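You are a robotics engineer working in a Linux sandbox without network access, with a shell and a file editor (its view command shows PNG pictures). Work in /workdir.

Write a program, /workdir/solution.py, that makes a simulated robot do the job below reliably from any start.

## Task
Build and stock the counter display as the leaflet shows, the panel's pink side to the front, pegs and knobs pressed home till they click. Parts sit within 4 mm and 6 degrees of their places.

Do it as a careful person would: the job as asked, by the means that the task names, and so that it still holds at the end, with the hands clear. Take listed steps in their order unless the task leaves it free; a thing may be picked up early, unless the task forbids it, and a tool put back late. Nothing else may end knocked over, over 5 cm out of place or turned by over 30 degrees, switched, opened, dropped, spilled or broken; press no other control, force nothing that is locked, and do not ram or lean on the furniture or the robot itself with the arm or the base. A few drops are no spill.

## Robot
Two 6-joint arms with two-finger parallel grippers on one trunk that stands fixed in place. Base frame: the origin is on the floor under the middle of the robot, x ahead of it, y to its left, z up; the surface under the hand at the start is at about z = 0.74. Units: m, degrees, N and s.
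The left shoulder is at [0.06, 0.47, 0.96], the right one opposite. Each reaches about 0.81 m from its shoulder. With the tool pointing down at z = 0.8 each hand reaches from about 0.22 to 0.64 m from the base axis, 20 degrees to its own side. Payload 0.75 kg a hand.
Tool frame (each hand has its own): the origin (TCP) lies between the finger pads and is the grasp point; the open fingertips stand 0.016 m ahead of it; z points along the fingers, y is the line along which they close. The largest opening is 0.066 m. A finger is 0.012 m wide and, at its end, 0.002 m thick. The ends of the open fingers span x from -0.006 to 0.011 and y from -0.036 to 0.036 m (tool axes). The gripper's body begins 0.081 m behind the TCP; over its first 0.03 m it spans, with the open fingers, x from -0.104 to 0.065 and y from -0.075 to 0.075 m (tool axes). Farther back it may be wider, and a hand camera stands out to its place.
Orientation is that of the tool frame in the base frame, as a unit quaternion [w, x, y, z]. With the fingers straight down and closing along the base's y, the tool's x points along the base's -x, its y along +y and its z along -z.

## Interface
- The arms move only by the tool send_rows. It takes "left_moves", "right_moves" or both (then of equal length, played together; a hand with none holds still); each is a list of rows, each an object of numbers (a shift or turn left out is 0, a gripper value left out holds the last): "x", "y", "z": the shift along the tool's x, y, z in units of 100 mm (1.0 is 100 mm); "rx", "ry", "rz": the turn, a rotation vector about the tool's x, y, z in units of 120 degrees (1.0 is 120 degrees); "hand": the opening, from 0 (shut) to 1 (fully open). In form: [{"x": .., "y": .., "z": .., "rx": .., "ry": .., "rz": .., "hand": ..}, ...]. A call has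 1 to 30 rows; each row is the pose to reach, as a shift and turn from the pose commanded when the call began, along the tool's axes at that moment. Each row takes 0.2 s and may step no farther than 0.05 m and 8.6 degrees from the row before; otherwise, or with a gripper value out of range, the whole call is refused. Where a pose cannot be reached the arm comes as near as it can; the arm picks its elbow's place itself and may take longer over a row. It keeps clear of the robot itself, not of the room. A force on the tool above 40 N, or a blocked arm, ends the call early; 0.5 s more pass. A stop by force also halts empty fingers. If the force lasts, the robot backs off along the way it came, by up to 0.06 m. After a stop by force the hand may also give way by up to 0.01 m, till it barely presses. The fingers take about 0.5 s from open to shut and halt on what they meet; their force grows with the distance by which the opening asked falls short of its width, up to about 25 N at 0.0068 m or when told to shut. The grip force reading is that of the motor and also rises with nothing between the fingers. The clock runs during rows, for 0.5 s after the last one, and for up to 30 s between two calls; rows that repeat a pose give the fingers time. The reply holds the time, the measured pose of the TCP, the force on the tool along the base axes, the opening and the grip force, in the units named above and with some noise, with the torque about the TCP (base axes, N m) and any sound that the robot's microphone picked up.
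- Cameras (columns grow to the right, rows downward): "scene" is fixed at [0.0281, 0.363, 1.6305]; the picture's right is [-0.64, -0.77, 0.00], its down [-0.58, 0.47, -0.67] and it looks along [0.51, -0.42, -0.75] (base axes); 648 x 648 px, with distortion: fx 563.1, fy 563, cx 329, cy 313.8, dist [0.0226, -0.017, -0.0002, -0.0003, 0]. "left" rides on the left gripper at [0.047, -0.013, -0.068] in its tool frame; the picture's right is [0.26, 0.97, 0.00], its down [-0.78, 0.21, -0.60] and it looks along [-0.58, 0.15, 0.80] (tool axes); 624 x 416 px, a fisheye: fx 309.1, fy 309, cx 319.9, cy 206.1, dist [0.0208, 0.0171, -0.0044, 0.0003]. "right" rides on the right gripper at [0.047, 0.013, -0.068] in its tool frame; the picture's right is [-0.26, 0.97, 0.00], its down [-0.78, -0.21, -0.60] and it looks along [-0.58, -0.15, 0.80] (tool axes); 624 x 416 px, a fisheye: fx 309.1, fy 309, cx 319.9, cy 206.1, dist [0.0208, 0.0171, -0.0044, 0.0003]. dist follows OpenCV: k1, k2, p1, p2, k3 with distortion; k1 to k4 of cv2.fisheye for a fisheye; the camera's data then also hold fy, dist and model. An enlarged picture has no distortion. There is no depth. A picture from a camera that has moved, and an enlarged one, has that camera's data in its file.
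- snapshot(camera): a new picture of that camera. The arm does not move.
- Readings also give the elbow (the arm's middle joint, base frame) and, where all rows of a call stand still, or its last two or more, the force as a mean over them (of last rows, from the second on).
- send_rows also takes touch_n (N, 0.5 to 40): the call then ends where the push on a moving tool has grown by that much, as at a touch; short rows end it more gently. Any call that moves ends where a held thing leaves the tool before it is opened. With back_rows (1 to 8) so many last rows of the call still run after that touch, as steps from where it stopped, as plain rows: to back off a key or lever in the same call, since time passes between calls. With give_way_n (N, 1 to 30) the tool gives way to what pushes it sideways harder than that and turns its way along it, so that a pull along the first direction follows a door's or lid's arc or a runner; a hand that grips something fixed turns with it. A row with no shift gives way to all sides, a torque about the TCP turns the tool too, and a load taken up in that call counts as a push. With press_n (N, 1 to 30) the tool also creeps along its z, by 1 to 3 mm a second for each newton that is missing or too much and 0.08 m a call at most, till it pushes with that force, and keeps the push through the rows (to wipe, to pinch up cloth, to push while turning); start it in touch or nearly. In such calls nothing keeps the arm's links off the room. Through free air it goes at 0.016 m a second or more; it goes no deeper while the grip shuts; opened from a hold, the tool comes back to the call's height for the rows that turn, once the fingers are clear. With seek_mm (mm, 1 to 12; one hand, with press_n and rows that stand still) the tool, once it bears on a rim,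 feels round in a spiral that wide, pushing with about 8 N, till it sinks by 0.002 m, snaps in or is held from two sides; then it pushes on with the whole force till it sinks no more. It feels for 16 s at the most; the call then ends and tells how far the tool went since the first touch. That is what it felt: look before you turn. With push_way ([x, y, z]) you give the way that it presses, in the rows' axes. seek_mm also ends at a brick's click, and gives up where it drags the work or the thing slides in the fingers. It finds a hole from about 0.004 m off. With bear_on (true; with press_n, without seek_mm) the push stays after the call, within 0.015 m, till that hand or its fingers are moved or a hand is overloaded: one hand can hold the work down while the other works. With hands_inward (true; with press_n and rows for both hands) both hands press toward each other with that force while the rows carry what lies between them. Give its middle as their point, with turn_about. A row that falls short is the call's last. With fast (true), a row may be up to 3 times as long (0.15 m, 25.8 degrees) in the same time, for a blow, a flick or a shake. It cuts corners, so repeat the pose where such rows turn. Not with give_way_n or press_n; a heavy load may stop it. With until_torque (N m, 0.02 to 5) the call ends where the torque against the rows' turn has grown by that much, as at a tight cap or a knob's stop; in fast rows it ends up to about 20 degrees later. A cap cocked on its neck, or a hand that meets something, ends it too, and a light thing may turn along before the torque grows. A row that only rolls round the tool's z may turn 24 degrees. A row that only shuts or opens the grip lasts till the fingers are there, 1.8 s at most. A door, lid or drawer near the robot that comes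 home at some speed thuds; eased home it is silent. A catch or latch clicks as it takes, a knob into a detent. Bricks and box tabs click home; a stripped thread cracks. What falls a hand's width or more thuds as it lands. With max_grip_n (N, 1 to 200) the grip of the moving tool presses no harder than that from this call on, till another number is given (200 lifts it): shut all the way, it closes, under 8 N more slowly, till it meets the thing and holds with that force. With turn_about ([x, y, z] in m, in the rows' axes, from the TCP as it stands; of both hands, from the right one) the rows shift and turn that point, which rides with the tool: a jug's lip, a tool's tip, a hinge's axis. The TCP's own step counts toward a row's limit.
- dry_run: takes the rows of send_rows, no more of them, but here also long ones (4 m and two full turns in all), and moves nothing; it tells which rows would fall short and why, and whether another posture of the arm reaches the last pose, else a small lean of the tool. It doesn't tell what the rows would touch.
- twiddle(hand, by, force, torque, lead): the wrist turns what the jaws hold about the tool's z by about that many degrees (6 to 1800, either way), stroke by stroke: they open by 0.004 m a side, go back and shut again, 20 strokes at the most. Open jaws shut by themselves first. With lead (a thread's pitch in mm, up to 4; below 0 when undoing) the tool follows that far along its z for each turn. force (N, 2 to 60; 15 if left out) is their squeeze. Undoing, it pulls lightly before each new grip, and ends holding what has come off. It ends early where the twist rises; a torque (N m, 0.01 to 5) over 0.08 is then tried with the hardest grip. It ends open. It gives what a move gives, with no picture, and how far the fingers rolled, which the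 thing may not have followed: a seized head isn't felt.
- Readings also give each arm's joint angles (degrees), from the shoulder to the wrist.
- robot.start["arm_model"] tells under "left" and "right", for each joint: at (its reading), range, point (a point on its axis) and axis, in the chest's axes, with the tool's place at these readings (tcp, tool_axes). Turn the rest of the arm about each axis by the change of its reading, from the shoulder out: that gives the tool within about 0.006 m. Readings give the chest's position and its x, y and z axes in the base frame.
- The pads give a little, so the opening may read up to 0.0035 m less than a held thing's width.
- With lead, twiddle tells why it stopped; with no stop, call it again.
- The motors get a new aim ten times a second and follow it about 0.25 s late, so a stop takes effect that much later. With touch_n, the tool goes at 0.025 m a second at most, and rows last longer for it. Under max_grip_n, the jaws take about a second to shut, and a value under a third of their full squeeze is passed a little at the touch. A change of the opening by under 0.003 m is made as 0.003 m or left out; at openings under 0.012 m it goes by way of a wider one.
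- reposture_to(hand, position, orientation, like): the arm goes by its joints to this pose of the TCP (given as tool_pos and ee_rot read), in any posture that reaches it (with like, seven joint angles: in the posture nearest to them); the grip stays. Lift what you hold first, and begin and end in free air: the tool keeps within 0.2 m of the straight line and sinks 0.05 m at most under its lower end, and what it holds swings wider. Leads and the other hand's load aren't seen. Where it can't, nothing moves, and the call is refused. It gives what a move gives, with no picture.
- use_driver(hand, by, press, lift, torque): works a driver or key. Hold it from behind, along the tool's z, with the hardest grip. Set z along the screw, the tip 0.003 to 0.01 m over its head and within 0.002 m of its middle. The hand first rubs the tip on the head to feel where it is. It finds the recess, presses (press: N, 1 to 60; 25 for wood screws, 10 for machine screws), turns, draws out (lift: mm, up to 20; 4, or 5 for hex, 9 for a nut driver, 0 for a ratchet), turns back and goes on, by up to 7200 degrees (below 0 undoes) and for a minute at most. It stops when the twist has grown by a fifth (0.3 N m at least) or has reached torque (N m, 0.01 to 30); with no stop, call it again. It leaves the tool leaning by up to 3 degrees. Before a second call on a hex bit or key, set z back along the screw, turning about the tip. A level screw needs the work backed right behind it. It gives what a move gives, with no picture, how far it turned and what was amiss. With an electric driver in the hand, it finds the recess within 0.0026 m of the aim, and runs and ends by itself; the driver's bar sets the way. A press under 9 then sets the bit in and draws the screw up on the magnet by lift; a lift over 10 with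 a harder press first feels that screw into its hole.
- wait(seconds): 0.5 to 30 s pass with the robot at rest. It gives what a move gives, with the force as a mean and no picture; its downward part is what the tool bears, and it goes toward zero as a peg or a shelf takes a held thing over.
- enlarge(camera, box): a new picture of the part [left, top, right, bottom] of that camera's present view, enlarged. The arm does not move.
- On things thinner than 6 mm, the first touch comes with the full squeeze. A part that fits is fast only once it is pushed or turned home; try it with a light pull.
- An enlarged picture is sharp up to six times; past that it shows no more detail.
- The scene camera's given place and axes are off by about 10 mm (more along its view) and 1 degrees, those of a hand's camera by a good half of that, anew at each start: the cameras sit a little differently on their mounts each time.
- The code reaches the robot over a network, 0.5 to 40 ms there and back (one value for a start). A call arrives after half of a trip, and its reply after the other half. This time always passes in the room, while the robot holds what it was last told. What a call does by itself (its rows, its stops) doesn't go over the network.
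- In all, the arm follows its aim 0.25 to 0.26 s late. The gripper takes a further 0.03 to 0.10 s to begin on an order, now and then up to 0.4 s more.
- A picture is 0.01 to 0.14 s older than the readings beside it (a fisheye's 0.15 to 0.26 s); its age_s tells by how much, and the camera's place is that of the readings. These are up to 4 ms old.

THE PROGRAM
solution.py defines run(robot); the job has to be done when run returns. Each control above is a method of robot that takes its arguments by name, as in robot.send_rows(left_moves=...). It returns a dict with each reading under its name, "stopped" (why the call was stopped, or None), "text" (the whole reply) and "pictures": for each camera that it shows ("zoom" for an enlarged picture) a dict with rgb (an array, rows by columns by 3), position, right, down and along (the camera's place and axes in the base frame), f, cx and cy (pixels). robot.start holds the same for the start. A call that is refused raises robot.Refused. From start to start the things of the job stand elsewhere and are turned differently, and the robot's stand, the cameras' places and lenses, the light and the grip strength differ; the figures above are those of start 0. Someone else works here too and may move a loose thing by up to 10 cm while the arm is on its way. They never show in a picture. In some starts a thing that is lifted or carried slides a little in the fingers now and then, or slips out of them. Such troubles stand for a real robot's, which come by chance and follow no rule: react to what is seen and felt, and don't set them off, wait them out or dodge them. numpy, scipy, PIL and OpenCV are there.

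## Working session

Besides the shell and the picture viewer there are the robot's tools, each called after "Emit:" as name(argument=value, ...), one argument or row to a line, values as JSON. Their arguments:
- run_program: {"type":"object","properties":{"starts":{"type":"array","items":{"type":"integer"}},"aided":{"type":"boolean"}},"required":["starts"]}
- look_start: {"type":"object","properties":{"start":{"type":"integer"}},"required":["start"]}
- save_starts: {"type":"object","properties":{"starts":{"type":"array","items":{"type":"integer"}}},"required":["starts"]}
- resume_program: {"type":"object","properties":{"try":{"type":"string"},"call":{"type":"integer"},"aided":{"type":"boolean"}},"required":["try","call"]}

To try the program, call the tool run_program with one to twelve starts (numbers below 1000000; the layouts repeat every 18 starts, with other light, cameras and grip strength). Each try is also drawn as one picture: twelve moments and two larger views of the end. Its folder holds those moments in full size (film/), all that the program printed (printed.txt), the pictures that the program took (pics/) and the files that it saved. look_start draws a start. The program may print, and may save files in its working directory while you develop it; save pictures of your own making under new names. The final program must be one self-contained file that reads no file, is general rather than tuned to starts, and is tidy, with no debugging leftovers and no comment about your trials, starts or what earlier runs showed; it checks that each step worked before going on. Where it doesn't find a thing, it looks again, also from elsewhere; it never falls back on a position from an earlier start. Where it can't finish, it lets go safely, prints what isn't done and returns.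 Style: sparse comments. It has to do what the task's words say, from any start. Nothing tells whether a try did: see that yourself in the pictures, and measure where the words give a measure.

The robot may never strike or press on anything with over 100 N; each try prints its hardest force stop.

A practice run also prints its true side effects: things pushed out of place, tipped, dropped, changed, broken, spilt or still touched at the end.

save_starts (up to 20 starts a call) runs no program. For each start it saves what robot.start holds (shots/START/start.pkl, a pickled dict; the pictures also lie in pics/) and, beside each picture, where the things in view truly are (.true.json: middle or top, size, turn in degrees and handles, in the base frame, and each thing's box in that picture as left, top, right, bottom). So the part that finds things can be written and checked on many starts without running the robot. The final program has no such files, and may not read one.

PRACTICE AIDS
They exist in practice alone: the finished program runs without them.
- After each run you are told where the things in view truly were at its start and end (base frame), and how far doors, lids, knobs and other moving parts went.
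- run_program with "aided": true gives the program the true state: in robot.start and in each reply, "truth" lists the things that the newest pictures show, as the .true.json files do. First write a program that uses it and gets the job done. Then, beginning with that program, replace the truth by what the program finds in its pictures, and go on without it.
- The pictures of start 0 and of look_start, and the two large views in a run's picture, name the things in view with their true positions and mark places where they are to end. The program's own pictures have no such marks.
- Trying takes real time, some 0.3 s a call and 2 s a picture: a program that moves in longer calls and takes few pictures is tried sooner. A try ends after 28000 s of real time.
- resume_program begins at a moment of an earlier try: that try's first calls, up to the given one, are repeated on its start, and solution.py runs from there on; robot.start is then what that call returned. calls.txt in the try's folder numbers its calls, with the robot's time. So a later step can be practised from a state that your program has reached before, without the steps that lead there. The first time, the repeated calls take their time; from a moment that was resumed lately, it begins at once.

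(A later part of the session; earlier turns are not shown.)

View /workdir/v/a.png

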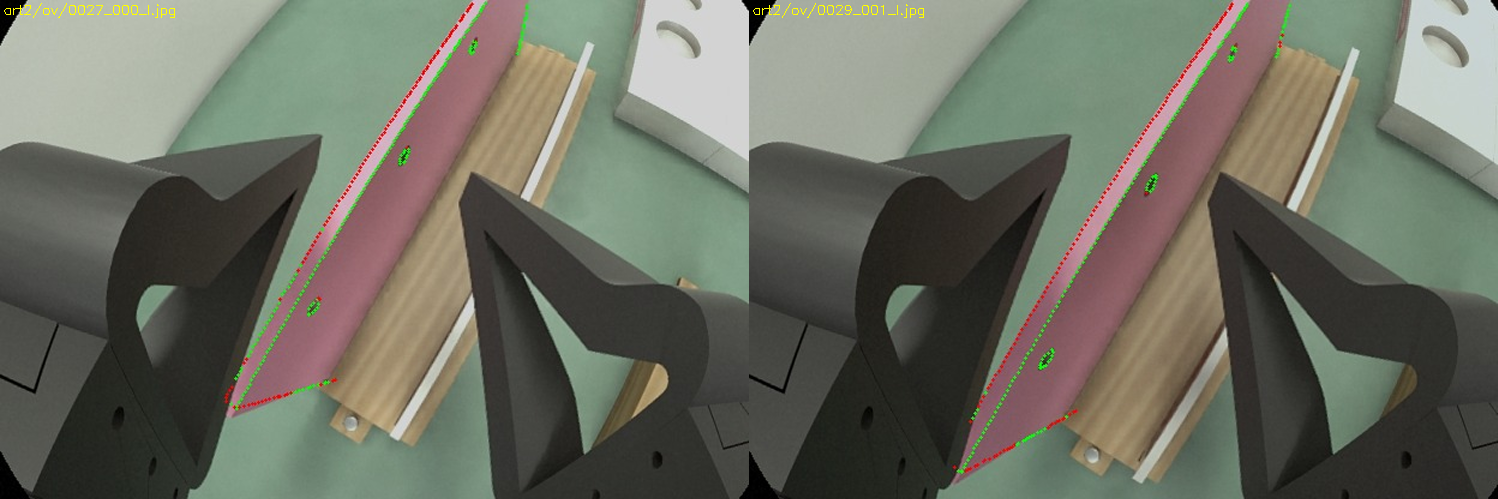

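Emit:
resume_program(
  try="035_start5",
  call=25,
  aided=true,
)

```text
start 5: the program ran to its end; ended at 203 s after 105 calls; force stops 2, the hardest at 40 N; side effects: none; picture: runs/038_start5/film.png
truly, at the start (base frame, m): display base middle [0.585, -0.051, 0.757], turned -91.0 degrees; grooved post middle [0.555, 0.28, 0.854], turned -180.0 degrees; grooved post middle [0.555, 0.21, 0.854], turned -180.0 degrees; pink peg panel middle [0.746, 0.2, 0.81], turned -90.0 degrees; header sign middle [0.695, 0.2, 0.769], turned -90.0 degrees; red hair tie card middle [0.625, -0.442, 0.784], turned -90.0 degrees; yellow hair tie card middle [0.565, -0.358, 0.784], turned -90.0 degrees; blue hair tie card middle [0.625, -0.358, 0.784], turned -90.0 degrees; purple hair tie card middle [0.565, -0.442, 0.784], turned -90.0 degrees; black elastics tub middle [0.337, 0.014, 0.761], turned 135.0 degrees; orange elastics tub middle [0.682, -0.354, 0.761], turned 120.0 degrees; green elastics tub middle [0.339, 0.194, 0.761], turned 75.0 degrees; pink post knob middle [0.444, 0.238, 0.76], turned 45.0 degrees; pink post knob middle [0.416, 0.014, 0.752], turned 173.0 degrees; display peg middle [0.466, -0.331, 0.761], turned -90.0 degrees; display peg middle [0.466, -0.377, 0.761], turned -90.0 degrees
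truly, at the end (base frame, m): display base middle [0.585, -0.051, 0.757], turned -91.0 degrees; grooved post middle [0.555, 0.28, 0.854], turned -180.0 degrees; grooved post middle [0.555, 0.21, 0.854], turned -180.0 degrees; pink peg panel middle [0.748, 0.202, 0.81], turned -90.0 degrees; header sign middle [0.695, 0.2, 0.769], turned -90.0 degrees; red hair tie card middle [0.625, -0.442, 0.784], turned -90.0 degrees; yellow hair tie card middle [0.565, -0.358, 0.784], turned -90.0 degrees; blue hair tie card middle [0.625, -0.358, 0.784], turned -90.0 degrees; purple hair tie card middle [0.565, -0.442, 0.784], turned -90.0 degrees; black elastics tub middle [0.337, 0.014, 0.761], turned 135.0 degrees; orange elastics tub middle [0.682, -0.354, 0.761], turned 120.0 degrees; green elastics tub middle [0.339, 0.194, 0.761], turned 75.0 degrees; pink post knob middle [0.444, 0.238, 0.76], turned 45.0 degrees; pink post knob middle [0.416, 0.014, 0.752], turned 173.0 degrees; display peg middle [0.466, -0.331, 0.761], turned -90.0 degrees; display peg middle [0.466, -0.377, 0.761], turned -90.0 degrees
the panel is not where it was
the panel is not where it was
the panel is not where it was
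width 0.0659 [0.750 0.211 0.876] [([0.748, 0.202, 0.81], 90)]
```

Emit:
resume_program(
  try="035_start16",
  call=25,
  aided=true,
)

```text
start 16: the program ran to its end; ended at 174 s after 105 calls; force stops 3, the hardest at 40 N; side effects: show sign is still touched; picture: runs/039_start16/film.png
truly, at the start (base frame, m): display base middle [0.557, -0.015, 0.757], turned -89.0 degrees; grooved post middle [0.555, 0.33, 0.854], turned -180.0 degrees; grooved post middle [0.555, 0.26, 0.854], turned -180.0 degrees; pink peg panel middle [0.746, 0.25, 0.81], turned -90.0 degrees; header sign middle [0.695, 0.25, 0.769], turned -90.0 degrees; red hair tie card middle [0.625, -0.392, 0.784], turned -90.0 degrees; yellow hair tie card middle [0.565, -0.308, 0.784], turned -90.0 degrees; blue hair tie card middle [0.625, -0.308, 0.784], turned -90.0 degrees; purple hair tie card middle [0.565, -0.392, 0.784], turned -90.0 degrees; black elastics tub middle [0.428, 0.07, 0.761], turned -54.0 degrees; orange elastics tub middle [0.351, 0.0, 0.761], turned 4.0 degrees; green elastics tub middle [0.345, -0.297, 0.761], turned -43.0 degrees; pink post knob middle [0.446, 0.381, 0.752], turned -178.0 degrees; pink post knob middle [0.456, 0.18, 0.752], turned -132.0 degrees; display peg middle [0.466, -0.281, 0.761], turned -90.0 degrees; display peg middle [0.466, -0.327, 0.761], turned -90.0 degrees
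truly, at the end (base frame, m): display base middle [0.557, -0.015, 0.757], turned -89.0 degrees; grooved post middle [0.555, 0.33, 0.854], turned -180.0 degrees; grooved post middle [0.555, 0.26, 0.854], turned -180.0 degrees; pink peg panel middle [0.393, -0.11, 0.742], turned -83.0 degrees; header sign middle [0.412, -0.008, 1.006], turned -84.0 degrees; red hair tie card middle [0.625, -0.392, 0.784], turned -90.0 degrees; yellow hair tie card middle [0.565, -0.308, 0.784], turned -90.0 degrees; blue hair tie card middle [0.625, -0.308, 0.784], turned -90.0 degrees; purple hair tie card middle [0.565, -0.392, 0.784], turned -90.0 degrees; black elastics tub middle [0.428, 0.07, 0.761], turned -54.0 degrees; orange elastics tub middle [0.28, 0.011, 0.761], turned 107.0 degrees; green elastics tub middle [0.345, -0.297, 0.761], turned -43.0 degrees; pink post knob middle [0.446, 0.381, 0.752], turned -178.0 degrees; pink post knob middle [0.456, 0.18, 0.752], turned -132.0 degrees; display peg middle [0.466, -0.281, 0.761], turned -90.0 degrees; display peg middle [0.466, -0.327, 0.761], turned -90.0 degrees
width 0.0043 [0.745 0.246 0.909] [([0.77, 0.257, 0.841], 113)]
0.0043
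the header did not come up
the header did not come up
width 0.0051 [0.690 0.241 0.823] [([0.693, 0.247, 0.791], 9)]
0.0039
```

Emit:
resume_program(
  try="035_start7",
  call=25,
  aided=true,
)

```text
start 7: the program ran to its end; ended at 164 s after 92 calls; force stops 7, the hardest at 40 N; side effects: none; picture: runs/040_start7/film.png
truly, at the start (base frame, m): display base middle [0.593, -0.125, 0.757], turned -93.0 degrees; grooved post middle [0.555, 0.28, 0.854], turned -180.0 degrees; grooved post middle [0.555, 0.21, 0.854], turned -180.0 degrees; pink peg panel middle [0.746, 0.2, 0.81], turned -90.0 degrees; header sign middle [0.695, 0.2, 0.769], turned -90.0 degrees; red hair tie card middle [0.625, -0.442, 0.784], turned -90.0 degrees; yellow hair tie card middle [0.565, -0.358, 0.784], turned -90.0 degrees; blue hair tie card middle [0.625, -0.358, 0.784], turned -90.0 degrees; purple hair tie card middle [0.565, -0.442, 0.784], turned -90.0 degrees; black elastics tub middle [0.414, -0.186, 0.761], turned -135.0 degrees; orange elastics tub middle [0.426, -0.077, 0.761], turned 47.0 degrees; green elastics tub middle [0.57, 0.105, 0.761], turned 68.0 degrees; pink post knob middle [0.457, 0.251, 0.76], turned -91.0 degrees; pink post knob middle [0.457, 0.197, 0.76], turned -93.0 degrees; display peg middle [0.466, -0.331, 0.761], turned -90.0 degrees; display peg middle [0.466, -0.377, 0.761], turned -90.0 degrees
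truly, at the end (base frame, m): display base middle [0.593, -0.125, 0.757], turned -93.0 degrees; grooved post middle [0.555, 0.28, 0.854], turned -180.0 degrees; grooved post middle [0.555, 0.21, 0.854], turned -180.0 degrees; pink peg panel middle [0.743, 0.199, 0.81], turned -90.0 degrees; header sign middle [0.695, 0.2, 0.769], turned -90.0 degrees; red hair tie card middle [0.625, -0.442, 0.784], turned -90.0 degrees; yellow hair tie card middle [0.565, -0.358, 0.784], turned -90.0 degrees; blue hair tie card middle [0.625, -0.358, 0.784], turned -90.0 degrees; purple hair tie card middle [0.565, -0.442, 0.784], turned -90.0 degrees; black elastics tub middle [0.414, -0.186, 0.761], turned -135.0 degrees; orange elastics tub middle [0.426, -0.077, 0.761], turned 47.0 degrees; green elastics tub middle [0.57, 0.105, 0.761], turned 68.0 degrees; pink post knob middle [0.457, 0.251, 0.76], turned -91.0 degrees; pink post knob middle [0.457, 0.197, 0.76], turned -93.0 degrees; display peg middle [0.466, -0.331, 0.761], turned -90.0 degrees; display peg middle [0.466, -0.377, 0.761], turned -90.0 degrees
the panel is not where it was
the panel did not come up
the panel did not come up
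width 0.0503 [0.743 0.193 0.889] [([0.743, 0.199, 0.81], 96)]
```

```bash
cd /workdir; for s in 038 040 039; do echo == $s; ./lg $s | grep -v "^#.*'left': 2}" | cut -c1-140 | head -62; done
```

```text
== 038
GRASP panel left [-21.5 -3.4 -8.9] z [0.58 0.47 -0.67] x [0.77 -0.03 0.64] -7.27
#26 {'left': 25} [0.7137, 0.2584, 0.907] F[-10.6, 0.5, -1.9] w0.0499 g0.0
   see 0027_000_l panel 0.95 313 [-1.5 -3.1 1.8][0.7 0.3 0.1]
#28 {'left': 6} [0.7222, 0.2469, 0.8925] F[-13.1, 2.5, 3.4] w0.0499 g0.2
   see 0030_001_l panel 0.93 309 [0.2 -0.0 -0.2][0.1 -0.0 0.0]
#31 {'left': 7} [0.7326, 0.2344, 0.8762] F[-29.2, 5.4, 2.0] w0.0499 g0.1
#33 {'left': 1} [0.7326, 0.2337, 0.8766] F[10.2, -1.4, -0.6] w0.0118 g32.1
  > pull 4.0 [0.3 -0.0 0.9] 0.011
  > pull 5.0 [-0.3 -0.3 1.7] 0.0104
  > pull 6.0 [0.2 -0.3 2.2] 0.0102
  > pull 7.0 [0.5 -0.3 3.8] 0.0096
  > pull 8.0 [-0.1 -0.8 4.6] 0.0094
  > pull 9.0 [0.3 -1.6 5.5] 0.0096
  > pull 10.0 [0.5 -1.8 6.0] 0.0094
  > pull 11.0 [0.3 -2.7 7.8] 0.0094
  > pull 12.0 [0.5 -3.3 9.0] 0.0094
  > pull 13.0 [0.7 -3.3 9.9] 0.0094
  > pull 14.0 [-0.7 -4.1 10.1] 0.0091
the panel is not where it was
#46 {'right': 6} [0.2631, -0.4545, 1.064] F[-2.4, 0.2, -3.7] w0.0659 g0.0 
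#47 reposture_to {'hand': 'left'} [0.7384, 0.2311, 0.9123] F[23.7, -4.4, 0.1] w0.0 g25.0 
#48 {'left': 10} [0.6905, 0.284, 0.9319] F[20.4, -2.4, 0.5] w0.0654 g0.0 
#50 {'left': 22} [0.6153, 0.0969, 0.9296] F[-9.7, 8.6, -4.4] w0.0654 g0.1 
#52 {'left': 25} [0.7249, 0.3, 0.9032] F[15.8, 0.2, 1.4] w0.0654 g0.0 
GRASP panel left [-24.6 -6.3 -8.4] z [0.60 0.59 -0.54] x [0.70 -0.06 0.71] -9.43
#54 {'left': 10} [0.7219, 0.2609, 0.9013] F[3.5, -0.7, -1.0] w0.0494 g0.1 
   see 0055_002_l panel 0.84 230 [2.4 0.1 0.2][-0.3 -0.1 -0.0]
#56 {'left': 6} [0.734, 0.2452, 0.8894] F[-26.5, 5.7, 2.5] w0.0494 g0.0 
   see 0057_003_l panel 0.82 238 [-0.3 -0.1 -0.2][-0.1 -0.0 -0.0]
#58 {'left': 7} [0.746, 0.2322, 0.8769] F[-31.2, 5.9, 1.8] w0.0494 g0.0 
#64 {'left': 1} [0.7475, 0.2329, 0.8817] F[-21.6, 4.93, 3.86] w0.0195 g0.9 
#65 {'left': 6} [0.7337, 0.2332, 0.8821] F[30.4, -5.8, -5.4] w0.0195 g0.4 
#66 {'left': 1} [0.7336, 0.2335, 0.8819] F[27.31, -4.33, -5.72] w0.0496 g0.0 
#67 {'left': 8} [0.7071, 0.2586, 0.9069] F[20.7, -3.3, -5.0] w0.0496 g0.0 
   see 0068_004_l panel 0.90 289 [1.6 7.4 0.5][-2.4 0.1 -0.3]
GRASP panel left [-21.9 -2.1 -9.0] z [0.58 0.46 -0.67] x [0.76 -0.03 0.64] -7.26
#69 {'left': 6} [0.713, 0.2585, 0.9062] F[5.8, 0.1, -0.2] w0.0496 g0.2 
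   see 0070_005_l panel 0.95 299 [0.2 -0.6 0.5][0.4 0.3 -0.2]
#71 {'left': 6} [0.7239, 0.2455, 0.8918] F[-28.0, 5.5, 0.4] w0.0496 g0.0 
   see 0072_006_l panel 0.93 308 [0.0 -0.0 -0.1][-0.0 -0.0 0.1]
#73 {'left': 7} [0.735, 0.2323, 0.8777] F[-30.3, 6.0, 1.6] w0.0496 g0.1 
#75 {'left': 1} [0.7342, 0.2323, 0.8783] F[-2.2, 1.0, -0.1] w0.0109 g32.2 
  > pull 4.0 [-0.1 -0.0 0.3] 0.0106
  > pull 5.0 [-0.1 0.0 0.7] 0.0102
  > pull 6.0 [-0.1 -0.7 2.9] 0.0094
  > pull 7.0 [0.2 -1.1 3.8] 0.0094
  > pull 8.0 [-0.2 -2.5 6.3] 0.0094
  > pull 9.0 [0.2 -3.0 7.5] 0.0094
  > pull 10.0 [-0.1 -3.1 7.8] 0.0094
  > pull 11.0 [1.1 -3.9 11.4] 0.0094
  > pull 11.2 [1.1 -4.1 12.1] 0.0094
  > pull 12.2 [0.5 -4.0 13.6] 0.0094
the panel is not where it was
#87 {'right': 6} [0.2629, -0.4536, 1.065] F[-0.1, -0.9, -0.6] w0.0659 g0.0 
#88 reposture_to {'hand': 'left'} [0.739, 0.2292, 0.9186] F[9.7, -2.7, -1.5] w0.0 g22.9 
#89 {'left': 11} [0.6929, 0.2691, 0.8794] F[-0.4, -0.1, -2.2] w0.0659 g0.1 
#91 {'left': 26} [0.6914, 0.1816, 1.0521] F[-26.2, 14.3, -9.0] w0.0659 g0.0 
#92 {'left': 26} [0.6413, 0.1254, 0.9113] F[-11.2, 10.6, -3.2] w0.0659 g0.0 
#94 {'left': 30} [0.6963, 0.3019, 0.9653] F[-18.8, 5.2, -2.5] w0.0659 g0.1 
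#95 {'left': 25} [0.7205, 0.2696, 0.8747] F[-30.3, 3.4, 1.5] w0.0659 g0.0 
#96 {'left': 7} [0.7228, 0.2662, 0.8647] F[22.4, -2.7, -0.6] w0.0659 g0.6 
#98 {'left': 12} [0.6901, 0.2284, 0.9741] F[14.0, -3.3, 1.4] w0.0659 g0.0 
== 040
GRASP panel left [-21.6 -4.9 -8.8] z [0.57 0.50 -0.65] x [0.77 -0.04 0.64] -7.78
#26 {'left': 26} [0.7175, 0.2651, 0.9053] F[-9.6, 0.5, -2.6] w0.0499 g0.1
   see 0027_000_l panel 0.93 291 [0.3 -2.4 1.3][0.9 0.5 0.1]
#28 {'left': 6} [0.7255, 0.2515, 0.8922] F[-26.7, 6.1, 2.6] w0.0499 g0.1
   see 0029_001_l panel 0.92 300 [0.7 0.1 0.1][0.1 0.0 0.1]
#30 {'left': 7} [0.7364, 0.2387, 0.8786] F[-31.2, 5.8, 1.3] w0.0499 g0.0
#32 {'left': 1} [0.7377, 0.2384, 0.8792] F[-17.6, 4.3, 0.6] w0.0117 g32.7
  > pull 4.0 [-0.3 -2.4 4.3] 0.0109
  > pull 4.2 [-0.6 -3.0 5.1] 0.0109
  > pull 5.2 [-0.3 -3.3 5.6] 0.0109
  > pull 6.2 [-0.1 -4.1 7.0] 0.0105
  > pull 7.2 [-0.6 -3.7 6.7] 0.0105
  > pull 8.2 [-0.6 -3.7 6.7] 0.0105
  > pull 9.2 [-1.0 -4.3 7.7] 0.0101
  > pull 10.2 [-0.3 -4.8 10.0] 0.0101
  > pull 11.2 [-0.5 -4.7 10.6] 0.0097
  > pull 12.2 [-0.4 -5.0 11.4] 0.0097
  > pull 13.2 [-1.1 -5.2 11.5] 0.0097
  > pull 14.2 [-0.3 -5.5 13.8] 0.0097
  > pull 15.2 [1.5 -6.7 19.6] 0.0101
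the panel is not where it was
#47 {'right': 6} [0.2668, -0.453, 1.0668] F[0.5, 0.0, -0.8] w0.0659 g0.0 
#48 reposture_to {'hand': 'left'} [0.7428, 0.2344, 0.928] F[5.2, -1.0, -0.6] w0.0 g25.1 
#49 {'left': 13} [0.6986, 0.2564, 0.8748] F[8.2, -0.4, -1.6] w0.0659 g0.2 
#51 {'left': 26} [0.6264, 0.1363, 0.9364] F[6.9, -4.3, 0.0] w0.0659 g0.0 
#53 {'left': 23} [0.722, 0.3017, 0.9033] F[-19.2, 1.3, -2.7] w0.0659 g0.0 
GRASP panel left [-24.7 -6.3 -8.2] z [0.59 0.61 -0.53] x [0.70 -0.06 0.71] -9.85
#55 {'left': 9} [0.7271, 0.2665, 0.9058] F[-1.0, 0.0, -1.9] w0.0499 g0.1 
   see 0056_002_l panel 0.90 250 [0.1 -0.3 -0.0][-0.3 -0.4 -0.3]
#57 {'left': 6} [0.7384, 0.2535, 0.8929] F[-20.1, 2.9, 2.5] w0.0499 g0.1 
   see 0058_003_l panel 0.86 250 [0.2 -0.2 0.0][0.0 0.0 -0.0]
#59 {'left': 7} [0.7513, 0.2399, 0.8781] F[-32.3, 5.3, 2.2] w0.0499 g0.0 
#60 {'left': 1} [0.7526, 0.2416, 0.8794] F[-18.36, 3.59, 3.41] w0.0203 g0.8 
#61 {'left': 6} [0.7402, 0.242, 0.8796] F[32.5, -4.6, -6.2] w0.0199 g0.1 
#62 {'left': 1} [0.7405, 0.2416, 0.8789] F[31.51, -4.52, -5.52] w0.0499 g0.1 
#63 {'left': 8} [0.7153, 0.2682, 0.9048] F[26.4, -3.9, -4.4] w0.0499 g0.2 
   see 0064_004_l panel 0.90 280 [2.8 4.7 -1.1][-2.1 0.4 -0.2]
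GRASP panel left [-22.4 -1.2 -8.8] z [0.58 0.48 -0.66] x [0.76 -0.02 0.65] -7.77
#65 {'left': 10} [0.7171, 0.2618, 0.9089] F[0.4, -0.4, 1.3] w0.0499 g0.1 
   see 0066_005_l panel 0.91 291 [1.3 -0.1 -0.4][-0.0 0.4 -0.2]
#67 {'left': 6} [0.7275, 0.2479, 0.892] F[-22.3, 3.4, 2.2] w0.0499 g0.1 
   see 0068_006_l panel 0.91 293 [-0.7 -0.2 -0.5][0.0 0.1 0.1]
#69 {'left': 7} [0.7393, 0.2362, 0.875] F[-32.1, 5.9, 2.0] w0.0499 g0.1 
#72 {'left': 1} [0.7383, 0.235, 0.8777] F[-17.9, 4.1, -0.1] w0.0129 g33.3 
  > pull 4.0 [-0.4 -0.1 1.0] 0.0121
  > pull 5.0 [-0.6 -0.5 1.9] 0.0113
  > pull 6.0 [-0.5 -0.7 2.2] 0.0113
  > pull 7.0 [-0.6 -0.8 2.8] 0.0113
  > pull 8.0 [-0.4 -3.2 7.5] 0.0105
  > pull 8.2 [0.2 -4.2 12.4] 0.0105
  > pull 8.4 [0.2 -4.5 12.9] 0.0101
  > pull 9.4 [-0.8 -4.6 13.4] 0.0101
  > pull 10.4 [-0.2 -3.6 12.2] 0.0097
  > pull 11.4 [0.5 -4.0 13.4] 0.0097
  > pull 12.4 [1.8 -4.0 18.6] 0.0097
  > pull 12.6 [1.3 -4.2 19.7] 0.0097
  > pull 13.6 [0.7 -3.6 19.0] 0.0097
  > pull 14.6 [1.2 -4.3 21.0] 0.0097
  > pull 15.6 [0.8 -5.7 22.1] 0.0097
#88 {'left': 8} [0.7415, 0.2348, 0.8842] F[25.3, -2.4, 10.4] w0.009 g32.6 
#89 {'left': 1} [0.7375, 0.237, 0.8679] F[-6.78, 1.5, 3.99] w0.0499 g0.1 
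#90 {'left': 8} [0.7141, 0.2628, 0.8914] F[31.1, -4.6, -3.8] w0.0499 g0.0 
== 039
GRASP panel left [-21.0 -5.5 -9.1] z [0.52 0.46 -0.72] x [0.82 -0.04 0.57] -6.67
#26 {'left': 25} [0.71, 0.3008, 0.9023] F[3.5, 0.0, -1.1] w0.0499 g0.1
   see 0027_000_l panel 0.89 268 [3.8 -0.0 -0.3][-0.5 0.1 0.0]
#28 {'left': 6} [0.7206, 0.2852, 0.8844] F[-23.3, 4.1, 1.3] w0.0499 g0.1
   see 0029_001_l panel 0.90 286 [0.1 -0.1 0.0][-0.0 0.1 0.1]
#30 {'left': 7} [0.7299, 0.2744, 0.8675] F[-32.7, 5.4, 0.3] w0.0499 g0.1
#32 {'left': 1} [0.7314, 0.2741, 0.8702] F[-8.5, 2.1, 0.2] w0.0103 g33.3
  > pull 4.0 [-0.1 -0.3 0.3] 0.0102
  > pull 5.0 [-0.1 -0.4 0.0] 0.0102
  > pull 6.0 [-0.3 -0.4 0.1] 0.0102
  > pull 7.0 [-0.6 -0.8 0.7] 0.01
  > pull 8.0 [-1.0 -1.9 1.8] 0.0099
  > pull 9.0 [-0.3 -2.7 4.0] 0.01
  > pull 10.0 [-0.1 -3.2 5.0] 0.01
  > pull 11.0 [0.1 -3.7 8.2] 0.01
  > pull 11.2 [0.6 -4.1 12.3] 0.01
  > pull 11.4 [-0.2 -4.5 12.7] 0.0097
  > pull 12.4 [0.1 -4.8 14.1] 0.0097
  > pull 13.4 [2.1 -5.6 22.5] 0.0097
#45 {'left': 6} [0.7328, 0.2742, 0.9024] F[29.3, -4.8, -5.0] w0.0043 g32.7
   see 0046_002_l panel 0.95 124 [0.2 1.1 -1.4][-0.4 1.1 0.9]
   see 0046_002_l panel 0.91 160 [0.7 0.8 -3.4][-7.1 4.1 0.6]
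   see 0046_002_l panel 0.95 119 [-0.0 0.2 2.4][0.0 0.6 1.0]
#48 reposture_to {'hand': 'left'} [0.7332, 0.2742, 0.9032] F[20.9, -2.9, 1.2] w0.0043 g33.0
#49 {'left': 20} [0.4075, 0.0221, 1.1127] F[-7.5, 7.1, -10.3] w0.0043 g33.8
#50 {'left': 10} [0.4647, -0.0788, 0.9638] F[-15.6, 18.4, -7.3] w0.0043 g33.3
#51 {'left': 1} [0.4649, -0.0798, 0.9639] F[2.67, -2.88, -0.28] w0.0501 g0.0
#52 {'left': 8} [0.4615, -0.0516, 0.9985] F[22.9, -24.5, 3.3] w0.0501 g0.0
GRASP header left [-20.4 -0.8 -10.4] z [0.56 0.23 -0.79] x [0.82 -0.03 0.57] -3.37
#53 {'left': 23} [0.6771, 0.3037, 0.8239] F[18.7, -2.1, -2.4] w0.0501 g0.1
   see 0054_003_l header 0.98 183 [-0.4 0.3 0.1][-0.8 0.1 0.2]
#55 {'left': 6} [0.6828, 0.2904, 0.8057] F[-29.5, 4.0, 4.0] w0.0501 g0.0
   see 0056_004_l header 0.98 186 [-0.1 -0.2 0.7][-0.2 0.2 -0.0]
#57 {'left': 7} [0.6885, 0.2779, 0.789] F[-32.0, 5.7, 5.2] w0.0501 g0.1
#58 {'left': 1} [0.6874, 0.2779, 0.7889] F[-7.7, 1.3, 0.9] w0.0054 g33.4
  > pull 4.0 [-0.7 -0.0 -0.1] 0.0053
  > pull 5.0 [-0.9 -0.0 0.1] 0.0051
  > pull 6.0 [-1.1 -0.1 0.4] 0.005
  > pull 7.0 [-0.9 -0.0 0.9] 0.005
  > pull 8.0 [-0.9 -1.2 3.9] 0.005
  > pull 8.2 [-0.9 -1.7 4.7] 0.005
  > pull 9.2 [-1.0 -2.0 5.2] 0.005
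  > pull 10.2 [-0.9 -2.2 6.0] 0.005
  > pull 11.2 [-0.9 -2.3 6.3] 0.005
  > pull 12.2 [-0.3 -3.0 10.9] 0.0053
  > pull 12.4 [-0.5 -3.0 11.2] 0.0053
  > pull 13.4 [-0.5 -3.1 11.5] 0.0053
  > pull 14.4 [-0.4 -3.7 14.8] 0.0053
  > pull 14.6 [-1.8 -3.6 14.6] 0.0046
  > pull 15.6 [-2.9 -3.4 13.5] 0.0046
#74 {'left': 6} [0.6868, 0.2763, 0.7909] F[-20.0, 4.6, 9.8] w0.0051 g32.6 
#75 {'left': 1} [0.6888, 0.2783, 0.785] F[-20.19, 3.09, 5.94] w0.0503 g0.1 
#76 {'left': 8} [0.6794, 0.3027, 0.8146] F[29.7, -3.7, -6.3] w0.0503 g0.1 
the header did not come up
GRASP header left [-20.3 -1.3 -10.4] z [0.56 0.24 -0.79] x [0.82 -0.04 0.57] -3.38
#77 reposture_to {'hand': 'left'} [0.6789, 0.3027, 0.8153] F[-18.3, 2.1, -1.5] w0.0503 g0.0 
#78 {'left': 6} [0.6755, 0.3014, 0.8253] F[12.2, -0.2, -2.7] w0.0503 g0.1 
   see 0079_005_l header 0.99 186 [1.0 1.4 0.1][-0.7 -0.4 0.4]
#80 {'left': 6} [0.6825, 0.2879, 0.8091] F[-27.2, 2.5, 3.2] w0.0503 g0.0 
   see 0081_006_l header 0.98 188 [0.3 0.3 -0.0][0.1 0.4 0.1]
#82 {'left': 7} [0.6887, 0.2735, 0.7929] F[-26.7, 4.4, 4.1] w0.0503 g0.1 
#88 {'left': 1} [0.6873, 0.2743, 0.793] F[-24.4, 4.0, 0.9] w0.0054 g33.0 
```

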